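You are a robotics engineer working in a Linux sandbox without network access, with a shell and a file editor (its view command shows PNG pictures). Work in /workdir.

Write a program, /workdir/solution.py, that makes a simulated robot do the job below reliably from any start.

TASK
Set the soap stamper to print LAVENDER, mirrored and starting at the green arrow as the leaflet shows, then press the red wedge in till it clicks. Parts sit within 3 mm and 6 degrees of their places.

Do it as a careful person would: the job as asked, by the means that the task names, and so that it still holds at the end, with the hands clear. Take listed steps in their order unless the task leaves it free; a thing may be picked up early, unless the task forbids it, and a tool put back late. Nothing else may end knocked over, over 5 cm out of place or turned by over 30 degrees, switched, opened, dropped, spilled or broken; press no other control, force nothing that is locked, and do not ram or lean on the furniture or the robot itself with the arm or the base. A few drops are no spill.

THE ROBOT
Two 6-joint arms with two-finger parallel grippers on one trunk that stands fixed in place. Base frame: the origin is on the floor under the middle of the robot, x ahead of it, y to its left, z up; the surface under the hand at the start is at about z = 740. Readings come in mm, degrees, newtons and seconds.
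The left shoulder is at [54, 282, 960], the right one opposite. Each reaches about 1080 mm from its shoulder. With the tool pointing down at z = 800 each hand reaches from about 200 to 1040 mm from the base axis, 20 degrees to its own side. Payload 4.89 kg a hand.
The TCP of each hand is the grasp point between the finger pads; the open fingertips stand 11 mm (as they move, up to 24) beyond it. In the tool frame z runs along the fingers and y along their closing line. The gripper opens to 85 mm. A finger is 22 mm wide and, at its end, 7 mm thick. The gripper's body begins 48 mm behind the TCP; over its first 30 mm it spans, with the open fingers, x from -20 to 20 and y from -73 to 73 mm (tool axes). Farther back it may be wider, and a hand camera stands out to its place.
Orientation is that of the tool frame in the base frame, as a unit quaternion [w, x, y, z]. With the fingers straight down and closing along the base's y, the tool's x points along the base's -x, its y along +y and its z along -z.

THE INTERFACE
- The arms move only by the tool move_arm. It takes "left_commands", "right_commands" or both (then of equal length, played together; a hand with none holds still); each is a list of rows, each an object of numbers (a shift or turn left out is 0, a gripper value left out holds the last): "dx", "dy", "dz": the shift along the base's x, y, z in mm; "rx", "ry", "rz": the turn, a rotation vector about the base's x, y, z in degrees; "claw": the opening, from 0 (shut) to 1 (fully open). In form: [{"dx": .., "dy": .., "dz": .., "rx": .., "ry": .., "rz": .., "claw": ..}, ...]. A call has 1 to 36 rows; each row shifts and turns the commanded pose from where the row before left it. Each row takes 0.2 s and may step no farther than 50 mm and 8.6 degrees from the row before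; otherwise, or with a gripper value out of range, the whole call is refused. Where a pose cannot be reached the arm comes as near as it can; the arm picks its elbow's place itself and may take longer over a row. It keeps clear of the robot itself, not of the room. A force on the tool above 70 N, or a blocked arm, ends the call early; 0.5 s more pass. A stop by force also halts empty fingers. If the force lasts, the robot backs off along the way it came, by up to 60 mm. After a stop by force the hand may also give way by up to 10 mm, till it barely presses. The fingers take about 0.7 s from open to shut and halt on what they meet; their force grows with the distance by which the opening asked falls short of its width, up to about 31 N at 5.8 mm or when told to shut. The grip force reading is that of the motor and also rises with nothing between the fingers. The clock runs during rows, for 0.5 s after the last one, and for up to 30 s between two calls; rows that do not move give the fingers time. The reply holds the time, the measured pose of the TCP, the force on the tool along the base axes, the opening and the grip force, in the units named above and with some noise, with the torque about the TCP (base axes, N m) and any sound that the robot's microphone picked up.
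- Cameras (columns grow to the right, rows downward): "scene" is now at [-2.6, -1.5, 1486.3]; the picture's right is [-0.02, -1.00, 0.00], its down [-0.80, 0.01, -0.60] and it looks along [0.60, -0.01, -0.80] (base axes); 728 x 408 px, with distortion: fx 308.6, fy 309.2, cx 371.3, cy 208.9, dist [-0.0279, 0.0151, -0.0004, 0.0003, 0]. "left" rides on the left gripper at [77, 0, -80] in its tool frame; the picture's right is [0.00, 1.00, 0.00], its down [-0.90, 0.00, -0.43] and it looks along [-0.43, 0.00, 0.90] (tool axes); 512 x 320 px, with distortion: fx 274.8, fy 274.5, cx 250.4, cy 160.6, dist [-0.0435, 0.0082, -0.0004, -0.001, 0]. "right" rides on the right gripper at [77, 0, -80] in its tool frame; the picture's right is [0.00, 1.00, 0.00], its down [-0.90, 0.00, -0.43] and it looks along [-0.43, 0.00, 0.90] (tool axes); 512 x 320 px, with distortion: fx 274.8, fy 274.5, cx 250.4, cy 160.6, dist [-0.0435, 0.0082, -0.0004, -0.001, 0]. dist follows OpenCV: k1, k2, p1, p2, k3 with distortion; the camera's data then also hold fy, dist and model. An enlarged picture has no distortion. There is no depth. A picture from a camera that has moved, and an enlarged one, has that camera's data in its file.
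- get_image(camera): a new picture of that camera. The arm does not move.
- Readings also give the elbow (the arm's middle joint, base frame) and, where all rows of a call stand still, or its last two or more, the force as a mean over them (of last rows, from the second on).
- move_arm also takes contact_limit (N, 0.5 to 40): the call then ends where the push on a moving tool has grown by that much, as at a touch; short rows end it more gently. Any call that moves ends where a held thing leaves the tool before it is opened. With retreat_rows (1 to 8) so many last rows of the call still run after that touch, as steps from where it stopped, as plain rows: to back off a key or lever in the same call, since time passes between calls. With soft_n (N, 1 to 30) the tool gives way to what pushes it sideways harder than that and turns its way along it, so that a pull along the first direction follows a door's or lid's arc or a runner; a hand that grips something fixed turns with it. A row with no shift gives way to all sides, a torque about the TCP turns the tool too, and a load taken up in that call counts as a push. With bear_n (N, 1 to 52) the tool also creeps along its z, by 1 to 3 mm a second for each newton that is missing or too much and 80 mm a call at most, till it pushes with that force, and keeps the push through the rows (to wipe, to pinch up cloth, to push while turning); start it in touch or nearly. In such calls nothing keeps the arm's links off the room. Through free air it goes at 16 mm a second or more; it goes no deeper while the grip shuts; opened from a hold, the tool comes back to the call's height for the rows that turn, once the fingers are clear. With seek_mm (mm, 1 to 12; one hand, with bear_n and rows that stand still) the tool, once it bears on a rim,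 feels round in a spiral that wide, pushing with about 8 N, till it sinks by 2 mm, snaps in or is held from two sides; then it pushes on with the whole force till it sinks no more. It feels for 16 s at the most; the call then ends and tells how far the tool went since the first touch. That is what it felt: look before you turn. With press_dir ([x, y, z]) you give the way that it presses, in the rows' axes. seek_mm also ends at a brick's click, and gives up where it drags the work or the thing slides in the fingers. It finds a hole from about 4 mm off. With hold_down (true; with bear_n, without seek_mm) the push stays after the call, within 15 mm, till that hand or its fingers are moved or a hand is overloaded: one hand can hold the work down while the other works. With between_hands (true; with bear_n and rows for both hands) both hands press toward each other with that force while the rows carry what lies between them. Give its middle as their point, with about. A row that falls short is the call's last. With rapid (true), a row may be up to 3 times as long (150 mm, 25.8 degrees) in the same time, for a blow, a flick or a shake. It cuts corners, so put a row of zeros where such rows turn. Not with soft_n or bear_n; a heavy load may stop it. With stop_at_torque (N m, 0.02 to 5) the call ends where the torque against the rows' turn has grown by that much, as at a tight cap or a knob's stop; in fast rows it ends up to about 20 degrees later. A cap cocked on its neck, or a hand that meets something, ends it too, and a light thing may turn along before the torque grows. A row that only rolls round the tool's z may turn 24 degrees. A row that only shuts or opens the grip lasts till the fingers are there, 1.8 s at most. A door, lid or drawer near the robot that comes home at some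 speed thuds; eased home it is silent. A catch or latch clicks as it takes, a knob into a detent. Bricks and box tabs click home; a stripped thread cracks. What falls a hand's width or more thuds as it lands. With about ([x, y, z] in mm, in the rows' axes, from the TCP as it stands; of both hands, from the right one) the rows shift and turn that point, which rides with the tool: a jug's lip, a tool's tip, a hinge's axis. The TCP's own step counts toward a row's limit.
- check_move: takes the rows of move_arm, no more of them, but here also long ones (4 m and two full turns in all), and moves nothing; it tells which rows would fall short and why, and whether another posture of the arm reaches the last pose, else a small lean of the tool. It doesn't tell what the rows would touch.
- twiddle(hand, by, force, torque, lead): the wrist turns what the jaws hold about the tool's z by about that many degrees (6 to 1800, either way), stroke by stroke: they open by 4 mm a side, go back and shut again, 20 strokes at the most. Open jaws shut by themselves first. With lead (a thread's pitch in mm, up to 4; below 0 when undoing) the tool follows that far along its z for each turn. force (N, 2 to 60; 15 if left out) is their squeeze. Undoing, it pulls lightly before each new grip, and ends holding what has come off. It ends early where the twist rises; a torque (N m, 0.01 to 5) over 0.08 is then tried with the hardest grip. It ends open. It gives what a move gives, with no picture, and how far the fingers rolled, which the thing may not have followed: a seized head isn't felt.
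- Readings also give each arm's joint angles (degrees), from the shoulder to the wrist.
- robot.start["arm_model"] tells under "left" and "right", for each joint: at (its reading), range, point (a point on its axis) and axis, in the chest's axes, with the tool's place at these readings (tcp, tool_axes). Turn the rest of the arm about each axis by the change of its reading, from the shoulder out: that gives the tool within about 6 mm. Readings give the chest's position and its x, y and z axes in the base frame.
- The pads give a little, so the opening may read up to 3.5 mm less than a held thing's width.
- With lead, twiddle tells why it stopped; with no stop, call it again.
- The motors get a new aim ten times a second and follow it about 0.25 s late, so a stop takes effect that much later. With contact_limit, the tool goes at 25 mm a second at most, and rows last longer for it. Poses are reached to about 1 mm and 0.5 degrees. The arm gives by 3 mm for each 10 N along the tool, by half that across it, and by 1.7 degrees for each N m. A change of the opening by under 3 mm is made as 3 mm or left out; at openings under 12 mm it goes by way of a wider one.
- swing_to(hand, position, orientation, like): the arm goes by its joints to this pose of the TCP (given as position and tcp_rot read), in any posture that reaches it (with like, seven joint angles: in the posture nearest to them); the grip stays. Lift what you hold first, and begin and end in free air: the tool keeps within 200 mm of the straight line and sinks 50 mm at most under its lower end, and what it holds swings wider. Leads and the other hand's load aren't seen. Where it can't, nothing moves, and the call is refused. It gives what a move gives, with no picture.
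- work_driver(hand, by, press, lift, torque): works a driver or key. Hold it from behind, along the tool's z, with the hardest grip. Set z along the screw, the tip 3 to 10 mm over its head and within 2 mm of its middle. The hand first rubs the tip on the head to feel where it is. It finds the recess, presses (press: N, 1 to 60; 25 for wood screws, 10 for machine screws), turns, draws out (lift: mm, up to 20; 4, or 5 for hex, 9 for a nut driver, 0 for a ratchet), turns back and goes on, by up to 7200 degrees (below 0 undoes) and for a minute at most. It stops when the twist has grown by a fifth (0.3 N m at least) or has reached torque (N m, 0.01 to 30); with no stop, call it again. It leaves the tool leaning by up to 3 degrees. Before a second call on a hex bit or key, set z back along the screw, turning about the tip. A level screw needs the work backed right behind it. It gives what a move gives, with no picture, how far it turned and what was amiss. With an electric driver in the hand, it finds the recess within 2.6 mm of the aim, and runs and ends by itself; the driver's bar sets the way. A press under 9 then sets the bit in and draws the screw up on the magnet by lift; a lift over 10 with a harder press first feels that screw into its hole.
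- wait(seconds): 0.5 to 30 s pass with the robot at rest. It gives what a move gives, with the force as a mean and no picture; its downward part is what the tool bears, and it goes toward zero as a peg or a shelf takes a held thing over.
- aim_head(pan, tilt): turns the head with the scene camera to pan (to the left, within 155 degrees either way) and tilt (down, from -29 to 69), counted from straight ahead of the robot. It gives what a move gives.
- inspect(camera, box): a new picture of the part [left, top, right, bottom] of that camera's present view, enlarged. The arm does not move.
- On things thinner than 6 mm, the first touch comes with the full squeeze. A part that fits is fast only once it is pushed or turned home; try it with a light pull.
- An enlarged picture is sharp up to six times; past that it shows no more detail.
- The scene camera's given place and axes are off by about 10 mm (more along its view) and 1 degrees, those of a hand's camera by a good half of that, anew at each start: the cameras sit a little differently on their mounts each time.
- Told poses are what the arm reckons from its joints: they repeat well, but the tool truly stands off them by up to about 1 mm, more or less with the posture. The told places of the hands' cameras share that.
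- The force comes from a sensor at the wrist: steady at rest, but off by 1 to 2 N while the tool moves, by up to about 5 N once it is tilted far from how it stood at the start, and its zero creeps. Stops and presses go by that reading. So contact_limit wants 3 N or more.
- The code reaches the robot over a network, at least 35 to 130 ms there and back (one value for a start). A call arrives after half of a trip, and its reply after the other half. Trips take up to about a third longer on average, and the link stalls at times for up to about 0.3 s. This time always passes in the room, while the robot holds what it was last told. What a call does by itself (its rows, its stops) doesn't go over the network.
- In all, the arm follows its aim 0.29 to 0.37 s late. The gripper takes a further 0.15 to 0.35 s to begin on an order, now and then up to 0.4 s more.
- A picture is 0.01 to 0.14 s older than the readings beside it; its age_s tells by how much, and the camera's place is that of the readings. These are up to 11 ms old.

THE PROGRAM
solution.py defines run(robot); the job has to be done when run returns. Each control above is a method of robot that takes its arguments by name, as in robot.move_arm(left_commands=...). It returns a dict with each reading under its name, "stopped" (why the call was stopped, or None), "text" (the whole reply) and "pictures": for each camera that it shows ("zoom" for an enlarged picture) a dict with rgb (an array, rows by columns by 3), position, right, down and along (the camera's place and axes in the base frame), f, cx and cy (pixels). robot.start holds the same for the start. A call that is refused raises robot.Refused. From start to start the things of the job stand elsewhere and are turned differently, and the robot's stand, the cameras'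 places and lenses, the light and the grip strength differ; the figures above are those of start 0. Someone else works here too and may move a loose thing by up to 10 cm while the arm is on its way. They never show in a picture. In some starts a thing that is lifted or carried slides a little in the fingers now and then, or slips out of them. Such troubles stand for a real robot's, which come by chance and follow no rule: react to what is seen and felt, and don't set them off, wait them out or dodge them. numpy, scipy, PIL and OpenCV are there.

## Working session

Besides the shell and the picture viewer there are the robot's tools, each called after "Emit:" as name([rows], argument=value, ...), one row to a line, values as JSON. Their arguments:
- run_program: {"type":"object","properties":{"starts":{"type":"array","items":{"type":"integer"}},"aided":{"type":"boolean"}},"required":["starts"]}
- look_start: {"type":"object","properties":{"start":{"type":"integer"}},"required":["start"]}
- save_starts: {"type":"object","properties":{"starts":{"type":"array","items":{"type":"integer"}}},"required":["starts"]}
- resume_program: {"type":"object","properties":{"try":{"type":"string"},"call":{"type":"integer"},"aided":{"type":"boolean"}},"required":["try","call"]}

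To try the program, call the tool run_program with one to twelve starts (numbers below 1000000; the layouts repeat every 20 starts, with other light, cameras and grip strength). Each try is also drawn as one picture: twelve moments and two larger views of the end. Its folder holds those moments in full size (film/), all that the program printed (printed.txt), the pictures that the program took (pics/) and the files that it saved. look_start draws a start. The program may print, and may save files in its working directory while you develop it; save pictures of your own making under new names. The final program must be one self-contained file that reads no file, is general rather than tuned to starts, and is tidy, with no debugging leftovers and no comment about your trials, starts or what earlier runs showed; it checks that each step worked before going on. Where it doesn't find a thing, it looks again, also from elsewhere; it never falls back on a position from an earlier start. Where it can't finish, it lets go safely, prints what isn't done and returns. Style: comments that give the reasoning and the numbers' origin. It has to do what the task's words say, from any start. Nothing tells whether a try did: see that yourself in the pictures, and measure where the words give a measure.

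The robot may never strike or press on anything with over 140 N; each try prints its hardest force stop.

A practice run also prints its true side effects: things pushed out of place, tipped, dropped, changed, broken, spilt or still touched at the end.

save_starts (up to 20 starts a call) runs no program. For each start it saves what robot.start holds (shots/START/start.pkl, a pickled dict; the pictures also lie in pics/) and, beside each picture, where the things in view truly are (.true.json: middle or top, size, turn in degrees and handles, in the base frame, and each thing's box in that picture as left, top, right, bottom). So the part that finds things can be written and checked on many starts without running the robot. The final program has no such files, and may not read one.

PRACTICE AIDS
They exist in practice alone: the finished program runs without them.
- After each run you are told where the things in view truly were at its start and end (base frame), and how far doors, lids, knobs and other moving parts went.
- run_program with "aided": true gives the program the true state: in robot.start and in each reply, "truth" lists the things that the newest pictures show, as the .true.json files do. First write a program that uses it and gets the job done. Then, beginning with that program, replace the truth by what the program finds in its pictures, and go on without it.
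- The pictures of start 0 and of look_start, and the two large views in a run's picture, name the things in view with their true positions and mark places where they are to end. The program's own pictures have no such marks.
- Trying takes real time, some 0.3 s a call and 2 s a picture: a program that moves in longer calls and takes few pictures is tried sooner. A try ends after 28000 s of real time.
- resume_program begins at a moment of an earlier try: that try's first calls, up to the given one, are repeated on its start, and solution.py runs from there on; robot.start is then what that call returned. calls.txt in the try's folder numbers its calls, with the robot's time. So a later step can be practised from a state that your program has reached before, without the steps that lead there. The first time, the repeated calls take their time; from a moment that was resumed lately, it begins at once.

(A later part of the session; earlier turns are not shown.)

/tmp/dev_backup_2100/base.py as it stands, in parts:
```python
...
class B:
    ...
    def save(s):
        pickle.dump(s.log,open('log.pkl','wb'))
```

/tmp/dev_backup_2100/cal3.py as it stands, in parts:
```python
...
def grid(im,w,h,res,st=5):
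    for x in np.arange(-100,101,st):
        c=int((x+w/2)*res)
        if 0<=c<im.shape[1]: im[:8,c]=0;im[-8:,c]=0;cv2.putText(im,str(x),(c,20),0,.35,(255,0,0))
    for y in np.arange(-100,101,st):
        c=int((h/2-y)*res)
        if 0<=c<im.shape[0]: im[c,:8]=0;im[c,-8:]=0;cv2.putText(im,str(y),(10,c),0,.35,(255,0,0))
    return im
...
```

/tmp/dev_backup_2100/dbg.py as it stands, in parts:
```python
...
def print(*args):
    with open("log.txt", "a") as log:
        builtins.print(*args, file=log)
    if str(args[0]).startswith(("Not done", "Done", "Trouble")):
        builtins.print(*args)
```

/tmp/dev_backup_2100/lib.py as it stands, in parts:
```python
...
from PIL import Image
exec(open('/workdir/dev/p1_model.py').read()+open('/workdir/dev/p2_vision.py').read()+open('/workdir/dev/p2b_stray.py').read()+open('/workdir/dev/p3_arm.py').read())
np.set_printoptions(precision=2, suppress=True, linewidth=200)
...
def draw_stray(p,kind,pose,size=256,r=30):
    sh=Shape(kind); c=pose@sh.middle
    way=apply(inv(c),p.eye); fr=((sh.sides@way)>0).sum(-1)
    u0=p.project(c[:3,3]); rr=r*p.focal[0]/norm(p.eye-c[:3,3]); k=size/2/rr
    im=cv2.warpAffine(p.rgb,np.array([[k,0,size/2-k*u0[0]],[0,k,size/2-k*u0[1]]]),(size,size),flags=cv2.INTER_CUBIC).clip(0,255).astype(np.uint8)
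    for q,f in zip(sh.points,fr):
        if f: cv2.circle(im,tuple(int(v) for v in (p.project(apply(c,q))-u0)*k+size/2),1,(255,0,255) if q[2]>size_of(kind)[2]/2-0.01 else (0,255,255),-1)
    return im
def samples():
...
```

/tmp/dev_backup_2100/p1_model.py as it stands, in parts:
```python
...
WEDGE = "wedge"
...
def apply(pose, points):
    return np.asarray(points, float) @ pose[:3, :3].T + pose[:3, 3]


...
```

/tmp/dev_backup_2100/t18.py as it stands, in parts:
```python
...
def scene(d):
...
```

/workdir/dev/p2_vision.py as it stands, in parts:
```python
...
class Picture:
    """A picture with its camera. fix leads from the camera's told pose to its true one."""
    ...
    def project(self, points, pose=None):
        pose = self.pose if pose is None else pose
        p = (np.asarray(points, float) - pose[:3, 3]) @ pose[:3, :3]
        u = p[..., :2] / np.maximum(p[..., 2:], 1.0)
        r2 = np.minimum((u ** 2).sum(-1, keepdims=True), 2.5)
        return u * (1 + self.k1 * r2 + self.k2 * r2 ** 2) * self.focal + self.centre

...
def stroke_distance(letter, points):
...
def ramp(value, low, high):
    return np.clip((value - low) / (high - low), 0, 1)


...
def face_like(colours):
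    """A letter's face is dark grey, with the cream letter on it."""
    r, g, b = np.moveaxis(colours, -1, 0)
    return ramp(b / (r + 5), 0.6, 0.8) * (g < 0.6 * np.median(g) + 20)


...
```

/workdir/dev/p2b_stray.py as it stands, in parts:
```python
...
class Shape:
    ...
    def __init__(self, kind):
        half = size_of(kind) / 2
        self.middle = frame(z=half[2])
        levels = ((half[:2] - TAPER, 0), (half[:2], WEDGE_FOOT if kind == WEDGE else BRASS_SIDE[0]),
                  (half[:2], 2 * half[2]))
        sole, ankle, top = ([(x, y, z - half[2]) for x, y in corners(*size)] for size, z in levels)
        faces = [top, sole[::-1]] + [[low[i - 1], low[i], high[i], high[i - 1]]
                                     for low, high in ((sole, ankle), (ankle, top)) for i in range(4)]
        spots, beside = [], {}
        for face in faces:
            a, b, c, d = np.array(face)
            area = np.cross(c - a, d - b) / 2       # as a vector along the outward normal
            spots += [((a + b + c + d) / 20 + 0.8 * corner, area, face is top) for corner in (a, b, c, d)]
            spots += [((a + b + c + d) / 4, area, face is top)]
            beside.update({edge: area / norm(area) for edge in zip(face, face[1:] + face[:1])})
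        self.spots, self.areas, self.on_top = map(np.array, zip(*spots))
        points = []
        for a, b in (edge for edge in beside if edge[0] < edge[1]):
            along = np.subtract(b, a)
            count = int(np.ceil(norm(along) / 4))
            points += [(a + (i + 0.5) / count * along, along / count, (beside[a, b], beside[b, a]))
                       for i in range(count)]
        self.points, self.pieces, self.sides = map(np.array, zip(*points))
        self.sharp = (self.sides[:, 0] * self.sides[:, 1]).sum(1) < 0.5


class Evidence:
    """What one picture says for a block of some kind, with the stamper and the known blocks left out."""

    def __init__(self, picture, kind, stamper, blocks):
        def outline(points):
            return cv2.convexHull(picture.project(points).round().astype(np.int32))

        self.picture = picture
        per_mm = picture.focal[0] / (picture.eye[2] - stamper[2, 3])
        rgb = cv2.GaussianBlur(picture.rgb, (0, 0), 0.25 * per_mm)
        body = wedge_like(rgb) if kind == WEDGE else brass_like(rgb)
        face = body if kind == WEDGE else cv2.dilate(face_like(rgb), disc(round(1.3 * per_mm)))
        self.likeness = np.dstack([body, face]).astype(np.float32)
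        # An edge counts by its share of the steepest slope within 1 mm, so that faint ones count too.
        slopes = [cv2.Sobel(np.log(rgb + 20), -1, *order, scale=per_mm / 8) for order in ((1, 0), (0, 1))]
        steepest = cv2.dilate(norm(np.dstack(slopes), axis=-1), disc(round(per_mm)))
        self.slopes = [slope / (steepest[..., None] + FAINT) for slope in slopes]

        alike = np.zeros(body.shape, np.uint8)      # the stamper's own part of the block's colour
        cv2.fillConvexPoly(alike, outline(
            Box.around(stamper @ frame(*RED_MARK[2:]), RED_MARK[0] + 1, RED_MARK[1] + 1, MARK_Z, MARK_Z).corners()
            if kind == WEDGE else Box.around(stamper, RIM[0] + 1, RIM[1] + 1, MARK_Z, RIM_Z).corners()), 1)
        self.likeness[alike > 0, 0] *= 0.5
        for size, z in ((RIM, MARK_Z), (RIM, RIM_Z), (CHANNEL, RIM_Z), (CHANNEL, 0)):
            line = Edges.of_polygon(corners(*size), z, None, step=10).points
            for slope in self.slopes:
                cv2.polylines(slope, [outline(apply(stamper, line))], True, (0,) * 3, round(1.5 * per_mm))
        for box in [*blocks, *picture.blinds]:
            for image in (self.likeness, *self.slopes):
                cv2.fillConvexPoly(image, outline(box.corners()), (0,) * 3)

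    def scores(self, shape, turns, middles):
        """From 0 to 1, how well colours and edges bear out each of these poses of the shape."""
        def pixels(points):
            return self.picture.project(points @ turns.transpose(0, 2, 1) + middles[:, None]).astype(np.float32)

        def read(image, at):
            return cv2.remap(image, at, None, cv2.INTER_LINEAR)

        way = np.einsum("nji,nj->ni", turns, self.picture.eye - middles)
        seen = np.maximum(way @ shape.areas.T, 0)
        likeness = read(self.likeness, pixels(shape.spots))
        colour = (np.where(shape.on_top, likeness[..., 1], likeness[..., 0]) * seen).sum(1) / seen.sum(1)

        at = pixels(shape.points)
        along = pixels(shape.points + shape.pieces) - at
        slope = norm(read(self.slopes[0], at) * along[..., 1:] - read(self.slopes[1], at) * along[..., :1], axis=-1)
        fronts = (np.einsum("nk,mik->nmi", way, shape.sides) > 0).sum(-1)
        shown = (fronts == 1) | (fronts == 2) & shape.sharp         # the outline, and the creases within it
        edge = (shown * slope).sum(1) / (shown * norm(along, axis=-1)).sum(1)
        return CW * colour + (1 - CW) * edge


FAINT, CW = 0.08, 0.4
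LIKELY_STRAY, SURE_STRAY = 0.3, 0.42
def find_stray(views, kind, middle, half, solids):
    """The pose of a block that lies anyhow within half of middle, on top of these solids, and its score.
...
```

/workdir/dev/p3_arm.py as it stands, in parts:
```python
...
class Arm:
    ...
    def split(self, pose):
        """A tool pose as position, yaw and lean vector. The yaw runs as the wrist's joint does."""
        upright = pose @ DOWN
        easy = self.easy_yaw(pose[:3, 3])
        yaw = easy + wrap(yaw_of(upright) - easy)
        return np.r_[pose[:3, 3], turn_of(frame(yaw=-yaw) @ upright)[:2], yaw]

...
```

Emit:
run_program(starts=[22,23,32,33,35,36])

```text
start 22: the program ran to its end; ended at 555 s after 282 calls; force stops 0; side effects: none; picture: runs/016_start22/film.png
truly, at the start (base frame, mm): stamper block middle [561.0, 3.0, 763.0], turned 95.0 degrees; letter l block middle [536.0, 155.0, 761.0], turned -90.0 degrees; letter a block middle [588.0, 235.0, 761.0], turned -90.0 degrees; letter v block middle [548.0, -166.0, 761.0], turned -88.0 degrees; letter e block middle [536.0, 235.0, 761.0], turned -90.0 degrees; letter n block middle [600.0, -164.0, 761.0], turned -88.0 degrees; letter d block middle [588.0, 195.0, 761.0], turned -90.0 degrees; letter e block middle [588.0, 155.0, 761.0], turned -90.0 degrees; letter r block middle [604.0, -244.0, 761.0], turned -88.0 degrees; red wedge middle [552.0, -246.0, 759.0], turned -88.0 degrees; letter f block middle [536.0, 195.0, 761.0], turned -90.0 degrees; left type case middle [562.0, 195.0, 746.0], turned -90.0 degrees; letter p block middle [602.0, -204.0, 761.0], turned -88.0 degrees; letter y block middle [550.0, -206.0, 761.0], turned -88.0 degrees; right type case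 middle [576.0, -205.0, 746.0], turned -88.0 degrees; stamp leaflet middle [812.0, 39.0, 873.0], turned -85.0 degrees
truly, at the end (base frame, mm): stamper block middle [561.0, 3.0, 763.0], turned 95.0 degrees; letter l block middle [557.0, 63.0, 789.0], turned 95.0 degrees; letter a block middle [558.0, 48.0, 789.0], turned 95.0 degrees; letter v block middle [559.0, 33.0, 789.0], turned 95.0 degrees; letter e block middle [560.0, 18.0, 789.0], turned 95.0 degrees; letter n block middle [562.0, 3.0, 789.0], turned 95.0 degrees; letter d block middle [563.0, -11.0, 789.0], turned 95.0 degrees; letter e block middle [564.0, -26.0, 789.0], turned 95.0 degrees; letter r block middle [565.0, -41.0, 789.0], turned 95.0 degrees; red wedge middle [566.0, -57.0, 788.0], turned 95.0 degrees; letter y block middle [550.0, -206.0, 761.0], turned -88.0 degrees; letter f block middle [536.0, 195.0, 761.0], turned -90.0 degrees; right type case middle [576.0, -205.0, 746.0], turned -88.0 degrees; letter p block middle [602.0, -204.0, 761.0], turned -88.0 degrees; left type case middle [562.0, 195.0, 746.0], turned -90.0 degrees
Done: the line reads LAVENDER, and the wedge has clicked

start 23: the program ran to its end; ended at 543 s after 287 calls; force stops 0; side effects: none; picture: runs/016_start23/film.png
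truly, at the start (base frame, mm): stamper block middle [570.0, -30.0, 763.0], turned 122.0 degrees; letter l block middle [532.0, 148.0, 761.0], turned -83.0 degrees; letter a block middle [574.0, 234.0, 761.0], turned -83.0 degrees; letter v block middle [529.0, -171.0, 761.0], turned -85.0 degrees; letter e block middle [523.0, 228.0, 761.0], turned -83.0 degrees; letter n block middle [580.0, -166.0, 761.0], turned -85.0 degrees; letter d block middle [579.0, 194.0, 761.0], turned -83.0 degrees; letter e block middle [584.0, 155.0, 761.0], turned -83.0 degrees; letter r block middle [588.0, -246.0, 761.0], turned -85.0 degrees; red wedge middle [536.0, -250.0, 759.0], turned -85.0 degrees; stamp leaflet middle [790.0, -65.0, 873.0], turned -95.0 degrees; letter p block middle [584.0, -206.0, 761.0], turned -85.0 degrees; letter y block middle [532.0, -210.0, 761.0], turned -85.0 degrees; right type case middle [558.0, -208.0, 746.0], turned -85.0 degrees; letter f block middle [528.0, 188.0, 761.0], turned -83.0 degrees; left type case middle [553.0, 191.0, 746.0], turned -83.0 degrees
truly, at the end (base frame, mm): stamper block middle [570.0, -30.0, 763.0], turned 122.0 degrees; letter l block middle [538.0, 22.0, 789.0], turned 122.0 degrees; letter a block middle [546.0, 9.0, 789.0], turned 122.0 degrees; letter v block middle [554.0, -4.0, 789.0], turned 122.0 degrees; letter e block middle [562.0, -17.0, 789.0], turned 122.0 degrees; letter n block middle [570.0, -29.0, 789.0], turned 122.0 degrees; letter d block middle [578.0, -42.0, 789.0], turned 122.0 degrees; letter e block middle [586.0, -55.0, 789.0], turned 122.0 degrees; letter r block middle [594.0, -68.0, 789.0], turned 122.0 degrees; red wedge middle [602.0, -81.0, 788.0], turned 122.0 degrees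; letter y block middle [532.0, -210.0, 761.0], turned -85.0 degrees; letter f block middle [528.0, 188.0, 761.0], turned -83.0 degrees; letter p block middle [584.0, -206.0, 761.0], turned -85.0 degrees; right type case middle [558.0, -208.0, 746.0], turned -85.0 degrees; left type case middle [553.0, 191.0, 746.0], turned -83.0 degrees
Done: the line reads LAVENDER, and the wedge has clicked

start 32: the program ran to its end; ended at 519 s after 286 calls; force stops 0; side effects: none; picture: runs/016_start32/film.png
truly, at the start (base frame, mm): stamper block middle [543.0, -36.0, 763.0], turned -38.0 degrees; letter l block middle [535.0, 105.0, 761.0], turned -87.0 degrees; letter a block middle [582.0, 188.0, 761.0], turned -87.0 degrees; letter v block middle [546.0, -214.0, 761.0], turned -93.0 degrees; letter e block middle [530.0, 185.0, 761.0], turned -87.0 degrees; letter n block middle [598.0, -216.0, 761.0], turned -93.0 degrees; letter d block middle [584.0, 148.0, 761.0], turned -87.0 degrees; letter e block middle [587.0, 108.0, 761.0], turned -87.0 degrees; letter r block middle [594.0, -296.0, 761.0], turned -93.0 degrees; red wedge middle [542.0, -294.0, 759.0], turned -93.0 degrees; letter f block middle [532.0, 145.0, 761.0], turned -87.0 degrees; left type case middle [558.0, 146.0, 746.0], turned -87.0 degrees; letter p block middle [596.0, -256.0, 761.0], turned -93.0 degrees; stamp leaflet middle [821.0, -48.0, 873.0], turned -85.0 degrees; letter y block middle [544.0, -254.0, 761.0], turned -93.0 degrees; right type case middle [570.0, -255.0, 746.0], turned -93.0 degrees
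truly, at the end (base frame, mm): stamper block middle [543.0, -36.0, 763.0], turned -38.0 degrees; letter l block middle [590.0, -74.0, 789.0], turned -38.0 degrees; letter a block middle [579.0, -64.0, 789.0], turned -38.0 degrees; letter v block middle [567.0, -55.0, 789.0], turned -38.0 degrees; letter e block middle [555.0, -46.0, 789.0], turned -38.0 degrees; letter n block middle [543.0, -36.0, 789.0], turned -38.0 degrees; letter d block middle [532.0, -27.0, 789.0], turned -38.0 degrees; letter e block middle [520.0, -17.0, 789.0], turned -38.0 degrees; letter r block middle [508.0, -8.0, 789.0], turned -38.0 degrees; red wedge middle [496.0, 2.0, 788.0], turned -39.0 degrees; letter y block middle [544.0, -254.0, 761.0], turned -93.0 degrees; letter p block middle [596.0, -256.0, 761.0], turned -93.0 degrees; right type case middle [570.0, -255.0, 746.0], turned -93.0 degrees; letter f block middle [532.0, 145.0, 761.0], turned -87.0 degrees; left type case middle [558.0, 146.0, 746.0], turned -87.0 degrees
Done: the line reads LAVENDER, and the wedge has clicked

start 33: the program ran to its end; ended at 522 s after 285 calls; force stops 0; side effects: none; picture: runs/016_start33/film.png
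truly, at the start (base frame, mm): stamper block middle [567.0, -19.0, 763.0], turned 134.0 degrees; letter l block middle [528.0, 155.0, 761.0], turned -95.0 degrees; letter a block middle [587.0, 230.0, 761.0], turned -95.0 degrees; letter v block middle [545.0, -162.0, 761.0], turned -85.0 degrees; letter e block middle [535.0, 235.0, 761.0], turned -95.0 degrees; letter n block middle [597.0, -158.0, 761.0], turned -85.0 degrees; letter d block middle [583.0, 190.0, 761.0], turned -95.0 degrees; letter e block middle [579.0, 150.0, 761.0], turned -95.0 degrees; letter r block middle [604.0, -237.0, 761.0], turned -85.0 degrees; red wedge middle [552.0, -242.0, 759.0], turned -85.0 degrees; letter y block middle [549.0, -202.0, 761.0], turned -85.0 degrees; letter p block middle [601.0, -198.0, 761.0], turned -85.0 degrees; right type case middle [575.0, -200.0, 746.0], turned -85.0 degrees; letter f block middle [531.0, 195.0, 761.0], turned -95.0 degrees; left type case middle [557.0, 192.0, 746.0], turned -95.0 degrees; stamp leaflet middle [834.0, 40.0, 873.0], turned -84.0 degrees
truly, at the end (base frame, mm): stamper block middle [566.0, -19.0, 763.0], turned 134.0 degrees; letter l block middle [524.0, 24.0, 789.0], turned 135.0 degrees; letter a block middle [535.0, 13.0, 789.0], turned 135.0 degrees; letter v block middle [546.0, 3.0, 789.0], turned 135.0 degrees; letter e block middle [587.0, -40.0, 789.0], turned 135.0 degrees; letter n block middle [567.0, -19.0, 789.0], turned 135.0 degrees; letter d block middle [577.0, -29.0, 789.0], turned 135.0 degrees; letter e block middle [556.0, -8.0, 789.0], turned 135.0 degrees; letter r block middle [598.0, -51.0, 789.0], turned 135.0 degrees; red wedge middle [609.0, -62.0, 788.0], turned 135.0 degrees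; letter y block middle [549.0, -202.0, 761.0], turned -85.0 degrees; letter f block middle [531.0, 195.0, 761.0], turned -95.0 degrees; left type case middle [557.0, 192.0, 746.0], turned -95.0 degrees; right type case middle [575.0, -200.0, 746.0], turned -85.0 degrees; letter p block middle [601.0, -198.0, 761.0], turned -85.0 degrees
Done: the line reads LAVENDER, and the wedge has clicked

start 35: the program ran to its end; ended at 538 s after 285 calls; force stops 0; side effects: none; picture: runs/016_start35/film.png
truly, at the start (base frame, mm): stamper block middle [550.0, 14.0, 763.0], turned -82.0 degrees; letter l block middle [536.0, 155.0, 761.0], turned -90.0 degrees; letter a block middle [588.0, 235.0, 761.0], turned -90.0 degrees; letter v block middle [544.0, -160.0, 761.0], turned -105.0 degrees; letter e block middle [536.0, 235.0, 761.0], turned -90.0 degrees; letter n block middle [594.0, -173.0, 761.0], turned -105.0 degrees; letter d block middle [588.0, 195.0, 761.0], turned -90.0 degrees; letter e block middle [588.0, 155.0, 761.0], turned -90.0 degrees; letter r block middle [573.0, -251.0, 761.0], turned -105.0 degrees; red wedge middle [523.0, -237.0, 759.0], turned -105.0 degrees; letter y block middle [534.0, -198.0, 761.0], turned -105.0 degrees; letter p block middle [584.0, -212.0, 761.0], turned -105.0 degrees; right type case middle [559.0, -205.0, 746.0], turned -105.0 degrees; letter f block middle [536.0, 195.0, 761.0], turned -90.0 degrees; left type case middle [562.0, 195.0, 746.0], turned -90.0 degrees; stamp leaflet middle [839.0, 2.0, 873.0], turned -98.0 degrees
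truly, at the end (base frame, mm): stamper block middle [550.0, 14.0, 763.0], turned -82.0 degrees; letter l block middle [558.0, -46.0, 789.0], turned -82.0 degrees; letter a block middle [556.0, -31.0, 789.0], turned -82.0 degrees; letter v block middle [554.0, -16.0, 789.0], turned -82.0 degrees; letter e block middle [546.0, 43.0, 789.0], turned -82.0 degrees; letter n block middle [550.0, 13.0, 789.0], turned -82.0 degrees; letter d block middle [547.0, 28.0, 789.0], turned -82.0 degrees; letter e block middle [552.0, -1.0, 789.0], turned -82.0 degrees; letter r block middle [543.0, 58.0, 789.0], turned -82.0 degrees; red wedge middle [541.0, 74.0, 788.0], turned -82.0 degrees; letter f block middle [536.0, 195.0, 761.0], turned -90.0 degrees; letter y block middle [534.0, -198.0, 761.0], turned -105.0 degrees; letter p block middle [584.0, -212.0, 761.0], turned -105.0 degrees; right type case middle [559.0, -205.0, 746.0], turned -105.0 degrees; left type case middle [562.0, 195.0, 746.0], turned -90.0 degrees
Done: the line reads LAVENDER, and the wedge has clicked

start 36: the program ran to its end; ended at 938 s after 423 calls; force stops 0; side effects: none; picture: runs/016_start36/film.png
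truly, at the start (base frame, mm): stamper block middle [530.0, -15.0, 763.0], turned -95.0 degrees; letter l block middle [526.0, 156.0, 761.0], turned -92.0 degrees; letter a block middle [581.0, 234.0, 761.0], turned -92.0 degrees; letter v block middle [550.0, -165.0, 761.0], turned -91.0 degrees; letter e block middle [529.0, 236.0, 761.0], turned -92.0 degrees; letter n block middle [602.0, -166.0, 761.0], turned -91.0 degrees; letter d block middle [579.0, 194.0, 761.0], turned -92.0 degrees; letter e block middle [578.0, 154.0, 761.0], turned -92.0 degrees; letter r block middle [601.0, -246.0, 761.0], turned -91.0 degrees; red wedge middle [549.0, -245.0, 759.0], turned -91.0 degrees; letter p block middle [601.0, -206.0, 761.0], turned -91.0 degrees; letter y block middle [549.0, -205.0, 761.0], turned -91.0 degrees; right type case middle [575.0, -205.0, 746.0], turned -91.0 degrees; letter f block middle [527.0, 196.0, 761.0], turned -92.0 degrees; left type case middle [553.0, 195.0, 746.0], turned -92.0 degrees; stamp leaflet middle [811.0, 95.0, 873.0], turned -101.0 degrees
truly, at the end (base frame, mm): stamper block middle [530.0, -15.0, 763.0], turned -95.0 degrees; letter l block middle [525.0, -75.0, 789.0], turned -95.0 degrees; letter a block middle [527.0, -61.0, 789.0], turned -95.0 degrees; letter v block middle [528.0, -46.0, 789.0], turned -95.0 degrees; letter e block middle [533.0, 14.0, 789.0], turned -95.0 degrees; letter n block middle [531.0, -16.0, 789.0], turned -95.0 degrees; letter d block middle [532.0, -1.0, 789.0], turned -95.0 degrees; letter e block middle [529.0, -31.0, 789.0], turned -95.0 degrees; letter r block middle [535.0, 29.0, 789.0], turned -95.0 degrees; red wedge middle [536.0, 45.0, 788.0], turned -95.0 degrees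; letter f block middle [527.0, 196.0, 761.0], turned -92.0 degrees; letter y block middle [549.0, -205.0, 761.0], turned -91.0 degrees; left type case middle [553.0, 195.0, 746.0], turned -92.0 degrees; letter p block middle [601.0, -206.0, 761.0], turned -91.0 degrees; right type case middle [575.0, -205.0, 746.0], turned -91.0 degrees
Trouble: the block slipped out of the right hand
Trouble: the block slipped out of the left hand
Done: the line reads LAVENDER, and the wedge has clicked
```

View /workdir/runs/016_start36/film.png

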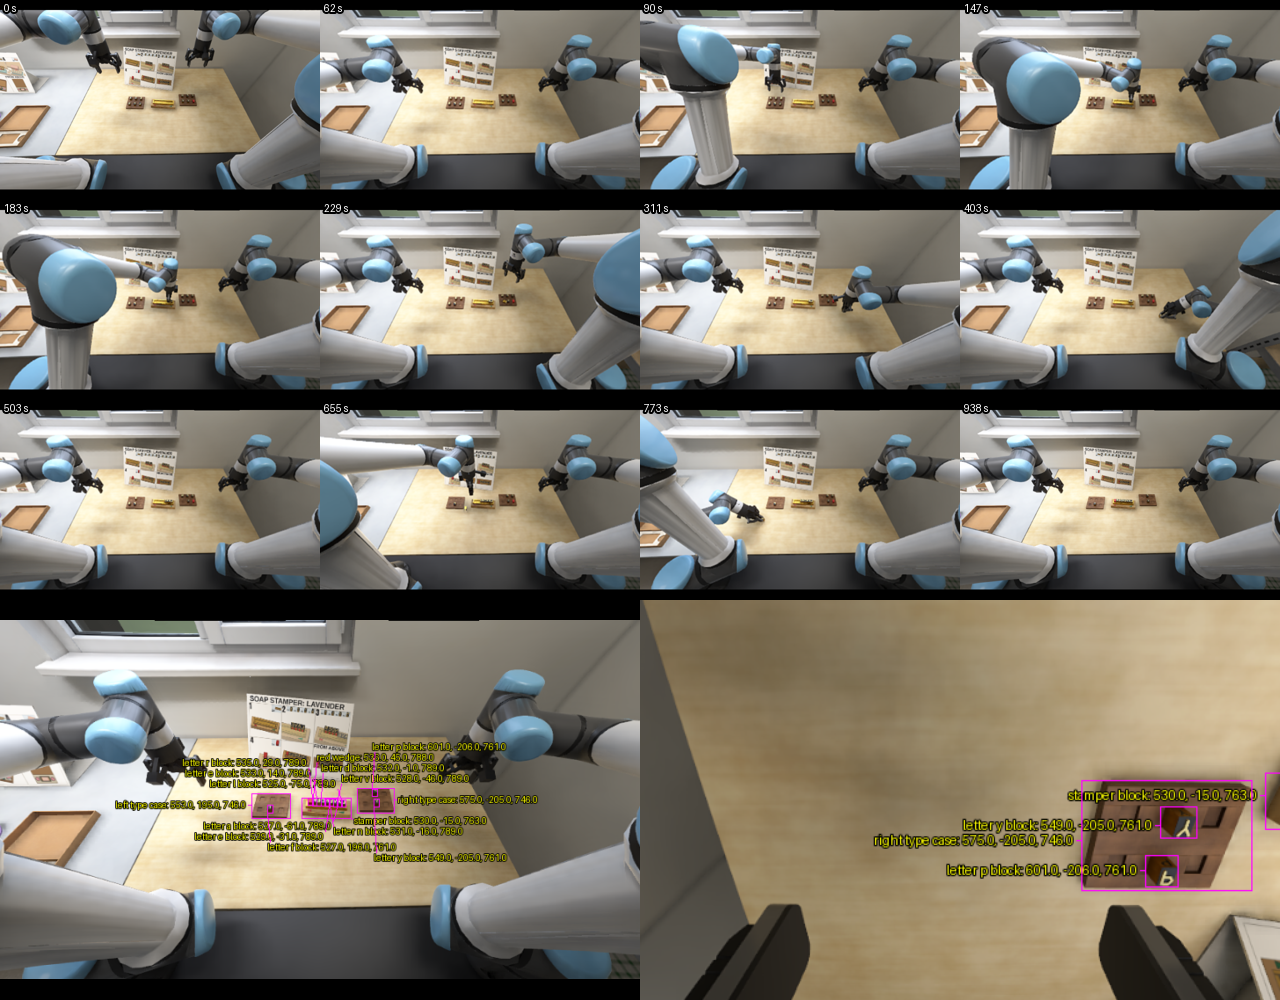

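```bash
cd /workdir && grep -v "^      \[" runs/016_start36/log.txt | grep -v "fit_\|stamper moved" | cut -c1-200 | head -130; ls runs/016_start36; grep -n "slipped" -B6 runs/016_start36/log.txt | cut -c1-260
```

```text
right camera: 20 sightings fit to 0.29 px [-0.13 -5.47 18.78] [ 0.27 -0.12 -0.29] 774.1203519416823
right camera: 25 sightings fit to 0.12 px [-0.22 -5.53 18.52] [ 0.24 -0.09 -0.29] 774.0988975066615
The right case holds: Y V P R N wedge
left camera: 30 sightings fit to 0.17 px [ 3.65 -2.25  4.13] [ 0.39  0.14 -0.44] 774.7490336592424
left camera: 30 sightings fit to 0.17 px [ 3.69 -2.19  4.15] [ 0.4   0.13 -0.45] 774.7560513350701
The left case holds: L A F E E D
stamper at [530.6 -14.2 775.5] turned by -95.2
L flipped False
   read L 0.98
   at hover [0.07 0.41 0.  ]
   at grip True [-6.18  0.53 36.83]
   held True [-6.0, 0.7, 37.0] tip -0.5 change 0.3
   held True [-6.3, 0.7, 36.8] tip 0.3 change 0.4
   held True [-6.2, 0.7, 36.8] tip 0.1 change 0.1
   over [57.44 -0.31 13.28] 58.0
   seated True [5.761e+01 1.000e-02 9.800e-01]
   slid [59.41  0.18  1.22]
   line L 0.18 -0.27 -0.1 |
A flipped False
   read A 0.98
   at hover [-0.41  0.49  0.  ]
   at grip True [-6.97  0.39 37.51]
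   held True [-6.9, 0.5, 37.6] tip 0.2 change 0.2
   held True [-6.9, 0.5, 37.6] tip 0.1 change 0.0
   held True [-7.0, 0.5, 37.5] tip 0.5 change 0.2
   over [43.21 -0.52 13.24] 43.17561473020593
   seated True [43.47 -0.09  1.14]
   slid [44.95  0.15  1.12]
   line L 0.17 -0.18 -0.0 | A 0.45 0.13 -0.5 |
V flipped True
   read V 0.93
   at hover [0.06 0.23 0.  ]
   at grip True [ 7.06  0.23 37.67]
Trouble: the block slipped out of the right hand
stamper at [529.7 -13.8 775.4] turned by -95.1
   line L 0.20 -0.30 -0.6 | A 0.12 -0.00 -0.1 |
   restock P R Y N wedge
   stray [ 546.4 -176.1  760.4] [-0.35 -0.93  0.09] 0.64
   restock Y
   stray [ 546.5 -175.7  761.4] [-0.36 -0.93  0.03] 0.69
   plan 13.4
   restock Y wedge
   stray [ 425.  -275.5  747.5] [-0.    1.    0.06] 0.65
   restock
   stray [ 425.2 -275.8  748.6] [-0.01  1.    0.  ] 0.78
   restock Y V wedge
V flipped True
   read V 0.88
   at hover [0.07 0.29 0.  ]
   at grip True [ 6.42  0.11 36.14]
   held True [6.5, 0.2, 36.2] tip -0.1 change 0.2
   held True [6.7, 0.3, 36.2] tip -0.4 change 0.2
   held True [6.5, 0.3, 36.1] tip 0.1 change 0.2
   over [28.33 -0.66 12.45] 28.12145942269801
   seated True [ 2.812e+01 -2.000e-02 -6.000e-02]
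   slid [30.62  0.1   0.32]
   line L 0.25 -0.28 -0.1 | A 0.17 0.05 -0.0 | V 0.18 0.24 -0.1 |
E flipped False
   read E 0.97
   at hover [-0.09  0.49  0.  ]
   at grip True [-6.65  0.04 37.31]
   held True [-6.5, 0.6, 37.5] tip -0.7 change 0.7
   held True [-6.2, 0.6, 38.4] tip -1.3 change 0.9
   held True [-6.2, 0.6, 38.4] tip -1.4 change 0.1
   over [13.12  0.38 13.11] 13.184710634057605
   seated True [13.22  0.38  1.01]
   slid [14.82  0.43  1.51]
   line L 0.15 -0.18 0.3 | A 0.28 0.13 0.2 | V 0.28 0.37 -0.0 | E 0.19 0.35 -0.1 |
N flipped True
   read N 0.94
   at hover [-0.55 -0.08  0.  ]
   at grip True [ 6.35e+00 -2.00e-02  3.71e+01]
   held True [6.6, 0.0, 37.4] tip -0.7 change 0.4
   held True [6.6, 0.0, 37.4] tip -0.7 change 0.0
   held True [6.3, 0.1, 37.2] tip 0.0 change 0.3
   over [-1.94 -0.25 13.25] -1.8128264547595458
   seated True [-2.26 -0.08  3.35]
   slid [0.27 0.2  3.83]
   line L 0.26 -0.24 0.0 | A 0.22 0.11 0.0 | V 0.24 0.31 -0.0 | E 0.27 0.33 0.0 | N -0.69 0.38 -0.2 |
D flipped False
   read D 0.96
   at hover [-0.03  0.33  0.  ]
   at grip True [-6.29  0.97 36.89]
   held True [-6.4, 0.6, 37.0] tip 0.3 change 0.4
   held True [-6.0, 0.6, 37.2] tip -0.7 change 0.4
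   held True [-6.2, 0.6, 37.1] tip -0.1 change 0.3
   over [-17.46   0.44  13.73] -17.688682078667934
   seated True [-17.55   0.33   0.83]
   slid [-14.86   0.37   1.3 ]
   line L -0.01 -0.27 -0.1 | A 0.27 0.12 0.0 | V 0.26 0.36 -0.1 | E 0.29 0.41 0.1 | N 0.23 0.34 0.1 | D 0.04 0.21 0.0 |
E flipped False
   read E 0.94
   at hover [0.14 0.26 0.  ]
   at grip True [-6.78  0.18 37.61]
   held True [-6.7, 0.5, 37.8] tip 0.1 change 0.4
Trouble: the block slipped out of the left hand
stamper at [530.7 -14.1 775.7] turned by -95.1
   line L 0.07 -0.17 -0.3 | A 0.27 0.17 0.0 | V 0.25 0.44 0.0 | E 0.26 0.43 0.4 | N 0.24 0.41 0.4 | D 0.23 0.26 0.6 |
   restock F
   stray [498.4 117.2 750.4] [-1.    0.04  0.02] 0.61
   restock
   stray [498.5 117.3 750.5] [-1.    0.07  0.01] 0.66
   plan 13.2
   restock
   stray [404.5 266.6 749.2] [-0.03  1.    0.01] 0.48
   restock
   stray [404.5 268.1 750.2] [ 0.01 -1.    0.02] 0.56
   restock E
E flipped False
   read E 0.93
   at hover [ 0.29 -0.19  0.  ]
   at grip True [-6.01 -0.22 37.77]
   held True [-6.0, 0.5, 36.9] tip -0.1 change 1.1
   held True [-5.0, 0.4, 38.9] tip -3.0 change 2.3
   held True [-5.1, 0.4, 38.9] tip -2.8 change 0.1
   over [-31.65   0.13  12.8 ] -31.774934131722535
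   seated True [-31.66   0.33   1.2 ]
   slid [-30.47   0.23   1.78]
   line L 0.07 -0.16 0.1 | A 0.28 0.17 -0.1 | V 0.27 0.44 0.2 | E 0.27 0.43 0.1 | N 0.27 0.43 0.2 | D 0.05 0.26 -0.0 | E 0.08 0.38 0.3 |
R flipped True
   read R 0.92
   at hover [-0.58 -0.23  0.  ]
   at grip True [ 7.11 -0.43 37.52]
   held True [7.1, 0.3, 37.6] tip -0.1 change 0.7
   held True [7.2, 0.3, 37.6] tip -0.3 change 0.1
   held True [7.3, 0.3, 37.6] tip -0.6 change 0.1
   over [-46.9    0.06  12.65] -46.91702520082578
   seated True [-47.07   0.41   0.26]
   slid [-43.99   0.69   0.56]
   line L 0.24 -0.21 -0.1 | A 0.22 0.13 -0.1 | V 0.25 0.33 0.2 | E 0.33 0.35 -0.0 | N 0.17 0.38 0.0 | D 0.17 0.17 0.4 | E 0.18 0.32 0.2 | R -0.10 0.43 -0.2 |
calls.txt
film
film.png
log.txt
pics
printed.txt
solution.py
104-      [208.8] r 2 [-0.2, 0.5, 0.2, -0.7]  -> [550.0, -157.8, 803.3] F[-0.2, 0.2, 0.2] w33.8 g0.1  
105-      [210.9] r 7 [0.0, 0.0, -18.3, 0.0] {'contact_limit': 6.0} -> [550.3, -157.8, 785.7] F[-0.2, 0.6, 0.0] w33.8 g0.1  
106-   at grip True [ 7.06  0.23 37.67]
107-      [212.3] r 1 [0, 0, 0, 0]  -> [550.3, -157.8, 785.7] F[0.1, 0.8, 0.0] w20.2 g32.6  
108-      [213.5] r 3 [0.0, 0.0, 9.0, 0.0]  -> [549.8, -157.8, 794.6] F[-0.1, 0.5, -0.8] w20.2 g33.1  
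109-      [215.0] r 8 [0.0, 0.0, 54.8, 0.0]  -> [549.3, -158.0, 833.2] F[-0.4, 0.2, -0.3] w0.0 g24.8 stopped in row 5 (right hand): the held thing left the tool; the commanded pose is now the measured one 
110:Trouble: the block slipped out of the right hand
--
326-      [588.1] l 1 [0, 0, 0, 0]  -> [529.8, 243.1, 785.9] F[0.5, -0.3, 0.2] w20.2 g32.9  
327-      [589.3] l 3 [0.0, 0.0, 9.0, 0.0]  -> [529.6, 243.5, 794.6] F[0.6, -1.0, -0.9] w20.2 g32.9  
328-      [591.6] l 8 [0.0, 0.0, 55.0, -0.0]  -> [529.3, 243.5, 850.0] F[0.3, -0.4, -1.2] w20.2 g33.2  
329-      fit_held 1.0 0 0
330-   held True [-6.7, 0.5, 37.8] tip 0.1 change 0.4
331-      [593.7] l 13 [0.1, -265.1, -0.5, -2.5]  -> [530.2, 74.0, 850.2] F[1.1, -0.6, -0.4] w0.0 g24.4 stopped in row 8 (left hand): the held thing left the tool; the commanded pose is now the measured one 
332:Trouble: the block slipped out of the left hand
```

```bash
cd /workdir && cat > dev/t19.py <<'EOF'
exec(open('dev/lib.py').read())
S=samples()
rows=[]
for d in S:
    if d['name'].split('_')[-1] in('line','rim') or d['kind'] in 'VR':
        print(d['name'], d['truth'])
        c=np.array(d['truth']['centre'])
        ims=[]
        for p in d['close']:
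            u0=p.project(c); rr=35*p.focal[0]/norm(p.eye-c); size=230; k=size/2/rr
            ims.append(cv2.warpAffine(p.rgb,np.array([[k,0,size/2-k*u0[0]],[0,k,size/2-k*u0[1]]]),(size,size),flags=cv2.INTER_CUBIC).clip(0,255).astype(np.uint8))
        for p in d['wide']:
            u0=p.project(c); rr=35*p.focal[0]/norm(p.eye-c); size=230; k=size/2/rr
            ims.append(cv2.warpAffine(p.rgb,np.array([[k,0,size/2-k*u0[0]],[0,k,size/2-k*u0[1]]]),(size,size),flags=cv2.INTER_CUBIC).clip(0,255).astype(np.uint8))
        print([p.rgb.shape for p in d['close']+d['wide']],[round(p.focal[0]/norm(p.eye-c),1) for p in d['close']+d['wide']])
        rows.append(np.hstack(ims))
Image.fromarray(np.vstack(rows)).save('/tmp/s.png')
EOF
python3 dev/t19.py
```

```text
11 V line {'name': 'letter v block', 'centre': [603.0, -14.0, 789.0], 'size': [15.0, 20.0, 26.0], 'yaw': 31.0, 'tilt': 0, 'foot_top_z': [776.0, 802.0]}
[(320, 512, 3), (320, 512, 3), (320, 512, 3), (320, 512, 3), (320, 512, 3), (320, 512, 3)] [np.float64(4.6), np.float64(4.5), np.float64(4.6), np.float64(1.1), np.float64(1.1), np.float64(1.3)]
11 R rim {'name': 'letter r block', 'centre': [558.0, -43.0, 791.0], 'size': [15.0, 20.0, 26.0], 'yaw': 33.0, 'tilt': 49, 'foot_top_z': [775.0, 807.0]}
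[(320, 512, 3), (320, 512, 3), (320, 512, 3), (320, 512, 3), (320, 512, 3), (320, 512, 3)] [np.float64(4.6), np.float64(4.6), np.float64(4.5), np.float64(1.1), np.float64(1.1), np.float64(1.3)]
14 V line {'name': 'letter v block', 'centre': [607.0, 2.0, 792.0], 'size': [15.0, 20.0, 26.0], 'yaw': 179.0, 'tilt': 45, 'foot_top_z': [775.0, 808.0]}
[(320, 512, 3), (320, 512, 3), (320, 512, 3), (320, 512, 3), (320, 512, 3), (320, 512, 3)] [np.float64(4.6), np.float64(4.6), np.float64(4.6), np.float64(1.1), np.float64(1.1), np.float64(1.3)]
14 R rim {'name': 'letter r block', 'centre': [686.0, 0.0, 791.0], 'size': [15.0, 20.0, 26.0], 'yaw': 174.0, 'tilt': 56, 'foot_top_z': [775.0, 807.0]}
[(320, 512, 3), (320, 512, 3), (320, 512, 3), (320, 512, 3), (320, 512, 3), (320, 512, 3)] [np.float64(4.5), np.float64(4.5), np.float64(4.5), np.float64(1.1), np.float64(1.1), np.float64(1.2)]
```

View /tmp/s.png

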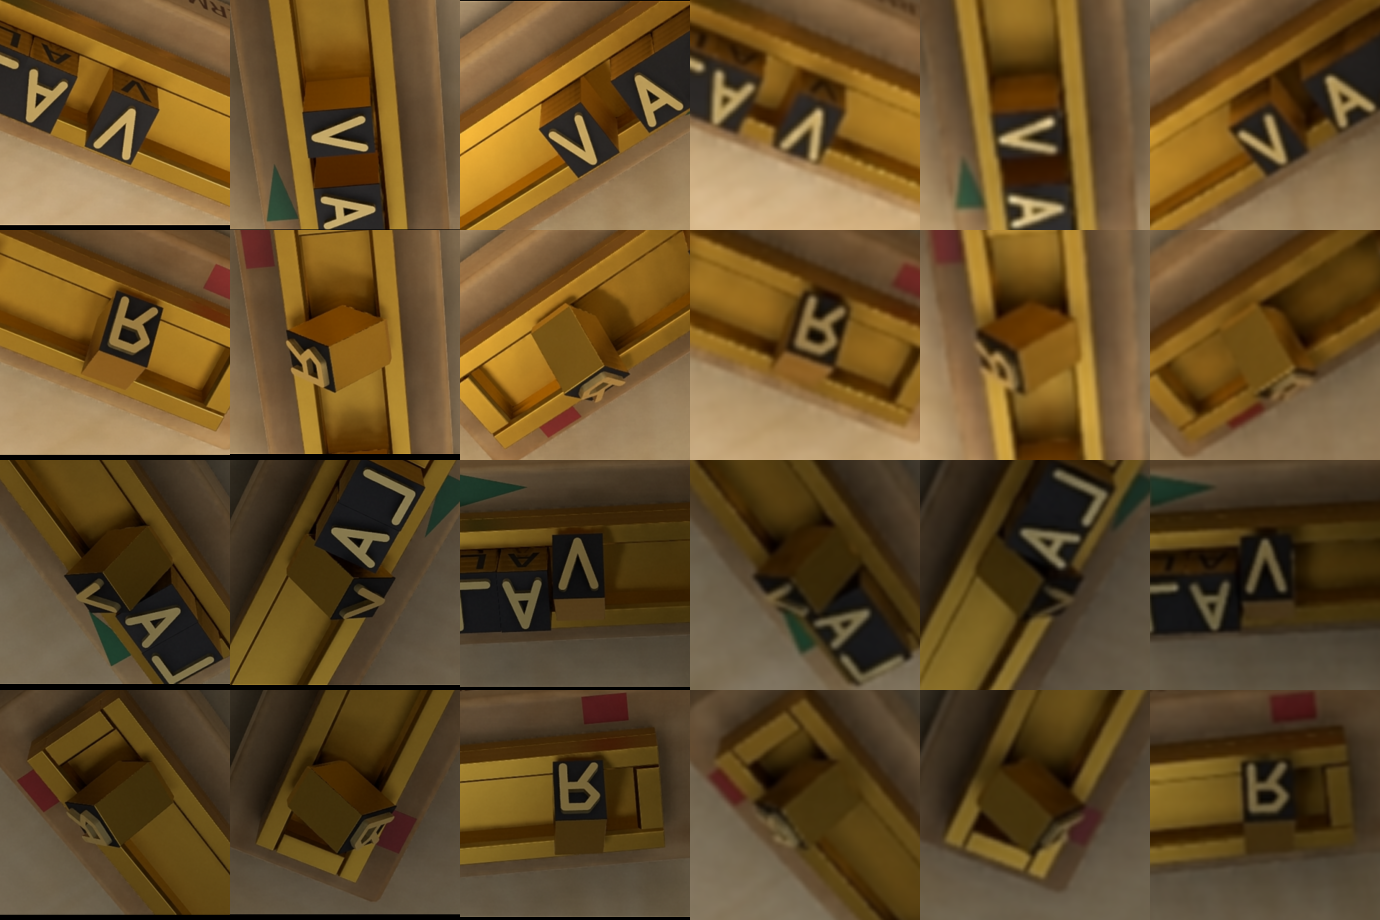

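```bash
cd /workdir && python3 - <<'EOF'
p='dev/p2b_stray.py'; s=open(p).read()
def rep(a,b):
    global s
    assert s.count(a)==1,(s.count(a),a)
    s=s.replace(a,b)
rep('''        self.sharp = (self.sides[:, 0] * self.sides[:, 1]).sum(1) < 0.5
''','''        self.sharp = (self.sides[:, 0] * self.sides[:, 1]).sum(1) < 0.5
        # Points on the letter count for, points on the dark face beside it against.
        self.glyph = grid(6, 8, 2, half[2] + 1).reshape(-1, 3)
        distance = np.zeros(len(self.glyph)) if kind == WEDGE else stroke_distance(kind, self.glyph)
        self.signs = (distance < 0.9) / (distance < 0.9).sum() - (distance > 1.8) / max(1, (distance > 1.8).sum())
''')
rep('''        self.likeness = np.dstack([body, face]).astype(np.float32)
''','''        self.likeness = np.dstack([body, face]).astype(np.float32)
        self.dark = cv2.GaussianBlur(face_like(picture.rgb).astype(np.float32), (0, 0), 0.5 * per_mm) * (kind != WEDGE)
''')
rep("self.likeness[alike > 0, 0] *= 0.5","self.likeness[alike > 0, 0] *= ALIKE")
rep("for image in (self.likeness, *self.slopes):","for image in (self.likeness, self.dark, *self.slopes):")
rep('''        return CW * colour + (1 - CW) * edge
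''','''        letter = -read(self.dark, pixels(shape.glyph)) @ shape.signs * ramp(way[:, 2] / norm(way, axis=1), 0.1, 0.5)
        return CW * colour + (1 - CW) * edge + LW * letter
''')
rep("FAINT, CW = 0.08, 0.4","FAINT, CW, LW, ALIKE = 0.08, 0.4, 0.4, 0.25")
open(p,'w').write(s)
EOF
OMP_NUM_THREADS=1 python3 dev/t18.py; OMP_NUM_THREADS=1 python3 dev/t18.py LW=0 
```

```text
11 V line       tilt   0 | 0.33 err   2.6 tilt   9 none 0.27 | 0.68 err   1.5 tilt   2 24s
11 E lift       tilt  90 | 0.56 err   0.8 tilt  87 none 0.42 | 0.63 err   0.8 tilt  92 24s
11 wedge table  tilt  90 | 0.78 err   2.1 tilt  90 none 0.26 | 0.77 err   2.5 tilt  89 24s
11 D table      tilt  90 | 0.58 err   2.4 tilt  97 none 0.24 | 0.69 err   0.5 tilt  91 23s
11 N case       tilt   0 | 0.42 err   2.1 tilt   2 none 0.23 | 0.83 err   2.2 tilt   1 23s
11 R rim        tilt  49 | 0.29 err   1.5 tilt 141 none 0.24 | 0.32 err   4.6 tilt  38 22s
14 V line       tilt  45 | 0.25 err  78.5 tilt  99 none 0.25 | 0.51 err   2.2 tilt  45 23s
14 E lift       tilt  90 | 0.64 err   1.0 tilt  86 none 0.24 | 0.68 err   0.9 tilt  88 22s
14 wedge table  tilt  90 | 0.78 err   1.5 tilt  89 none 0.21 | 0.80 err   1.7 tilt  89 23s
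14 D table      tilt   0 | 0.51 err   1.6 tilt   1 none 0.24 | 1.02 err   0.4 tilt   1 23s
14 N case       tilt  90 | 0.64 err   1.0 tilt  91 none 0.32 | 0.64 err   1.8 tilt  93 22s
14 R rim        tilt  56 | 0.36 err 128.4 tilt  28 none 0.35 | 0.42 err   1.6 tilt  57 23s
11 V line       tilt   0 | 0.30 err   2.0 tilt  12 none 0.27 | 0.42 err   1.9 tilt  13 23s
11 E lift       tilt  90 | 0.56 err   0.8 tilt  87 none 0.32 | 0.63 err   0.8 tilt  92 23s
11 wedge table  tilt  90 | 0.78 err   2.1 tilt  90 none 0.26 | 0.77 err   2.5 tilt  89 23s
11 D table      tilt  90 | 0.58 err   2.4 tilt  98 none 0.24 | 0.69 err   0.5 tilt  91 23s
11 N case       tilt   0 | 0.40 err   2.1 tilt   2 none 0.23 | 0.59 err   2.3 tilt   1 23s
11 R rim        tilt  49 | 0.29 err  17.7 tilt 171 none 0.24 | 0.28 err  18.5 tilt 169 24s
14 V line       tilt  45 | 0.25 err  31.3 tilt 113 none 0.26 | 0.31 err   2.8 tilt  30 22s
14 E lift       tilt  90 | 0.64 err   1.0 tilt  86 none 0.24 | 0.68 err   0.9 tilt  88 24s
14 wedge table  tilt  90 | 0.78 err   1.5 tilt  89 none 0.21 | 0.80 err   1.7 tilt  89 22s
14 D table      tilt   0 | 0.46 err   1.6 tilt   1 none 0.26 | 0.70 err   0.4 tilt   1 24s
14 N case       tilt  90 | 0.63 err   1.0 tilt  91 none 0.29 | 0.64 err   1.8 tilt  93 22s
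14 R rim        tilt  56 | 0.32 err 129.7 tilt  28 none 0.32 | 0.30 err   5.0 tilt  35 23s
```

```bash
cd /workdir && cat > dev/t20.py <<'EOF'
exec(open('dev/t18.py').read().split('def job')[0])
rows=[]
for d in S:
    if d['kind'] not in 'VR': continue
    st,blocks,sol,c=scene(d); kind=d['kind']
    for w in('wide','close'):
        V=[Evidence(p,kind,st,blocks) for p in d[w]]
        pose,sc=find_stray(V,kind,c,6,sol)
        print(d['name'],w,round(sc,2),norm(apply(pose,(0,0,13.2))-c).round(1),np.degrees(np.arccos(pose[2,2])).round(),d['truth']['tilt'])
        if w=='close': continue
        ims=[]
        for v in V:
            p=v.picture
            ims.append(draw_stray(p,kind,pose,200,40))
            q=Picture.__new__(Picture); q.__dict__.update(p.__dict__); q.rgb=np.dstack([v.likeness[...,0],v.likeness[...,1],v.dark])*255
            ims.append(draw_stray(q,kind,pose,200,40))
        rows.append(np.hstack(ims))
Image.fromarray(np.vstack(rows)).save('/tmp/s.png')
EOF
python3 dev/t20.py
```

```text
11 V line wide 0.38 1.8 3.0 0
11 V line close 0.68 1.5 2.0 0
11 R rim wide 0.28 2.9 66.0 49
11 R rim close 0.29 4.9 67.0 49
14 V line wide 0.22 22.4 155.0 45
14 V line close 0.52 2.2 45.0 45
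14 R rim wide 0.26 2.9 168.0 56
14 R rim close 0.42 1.6 57.0 56
```

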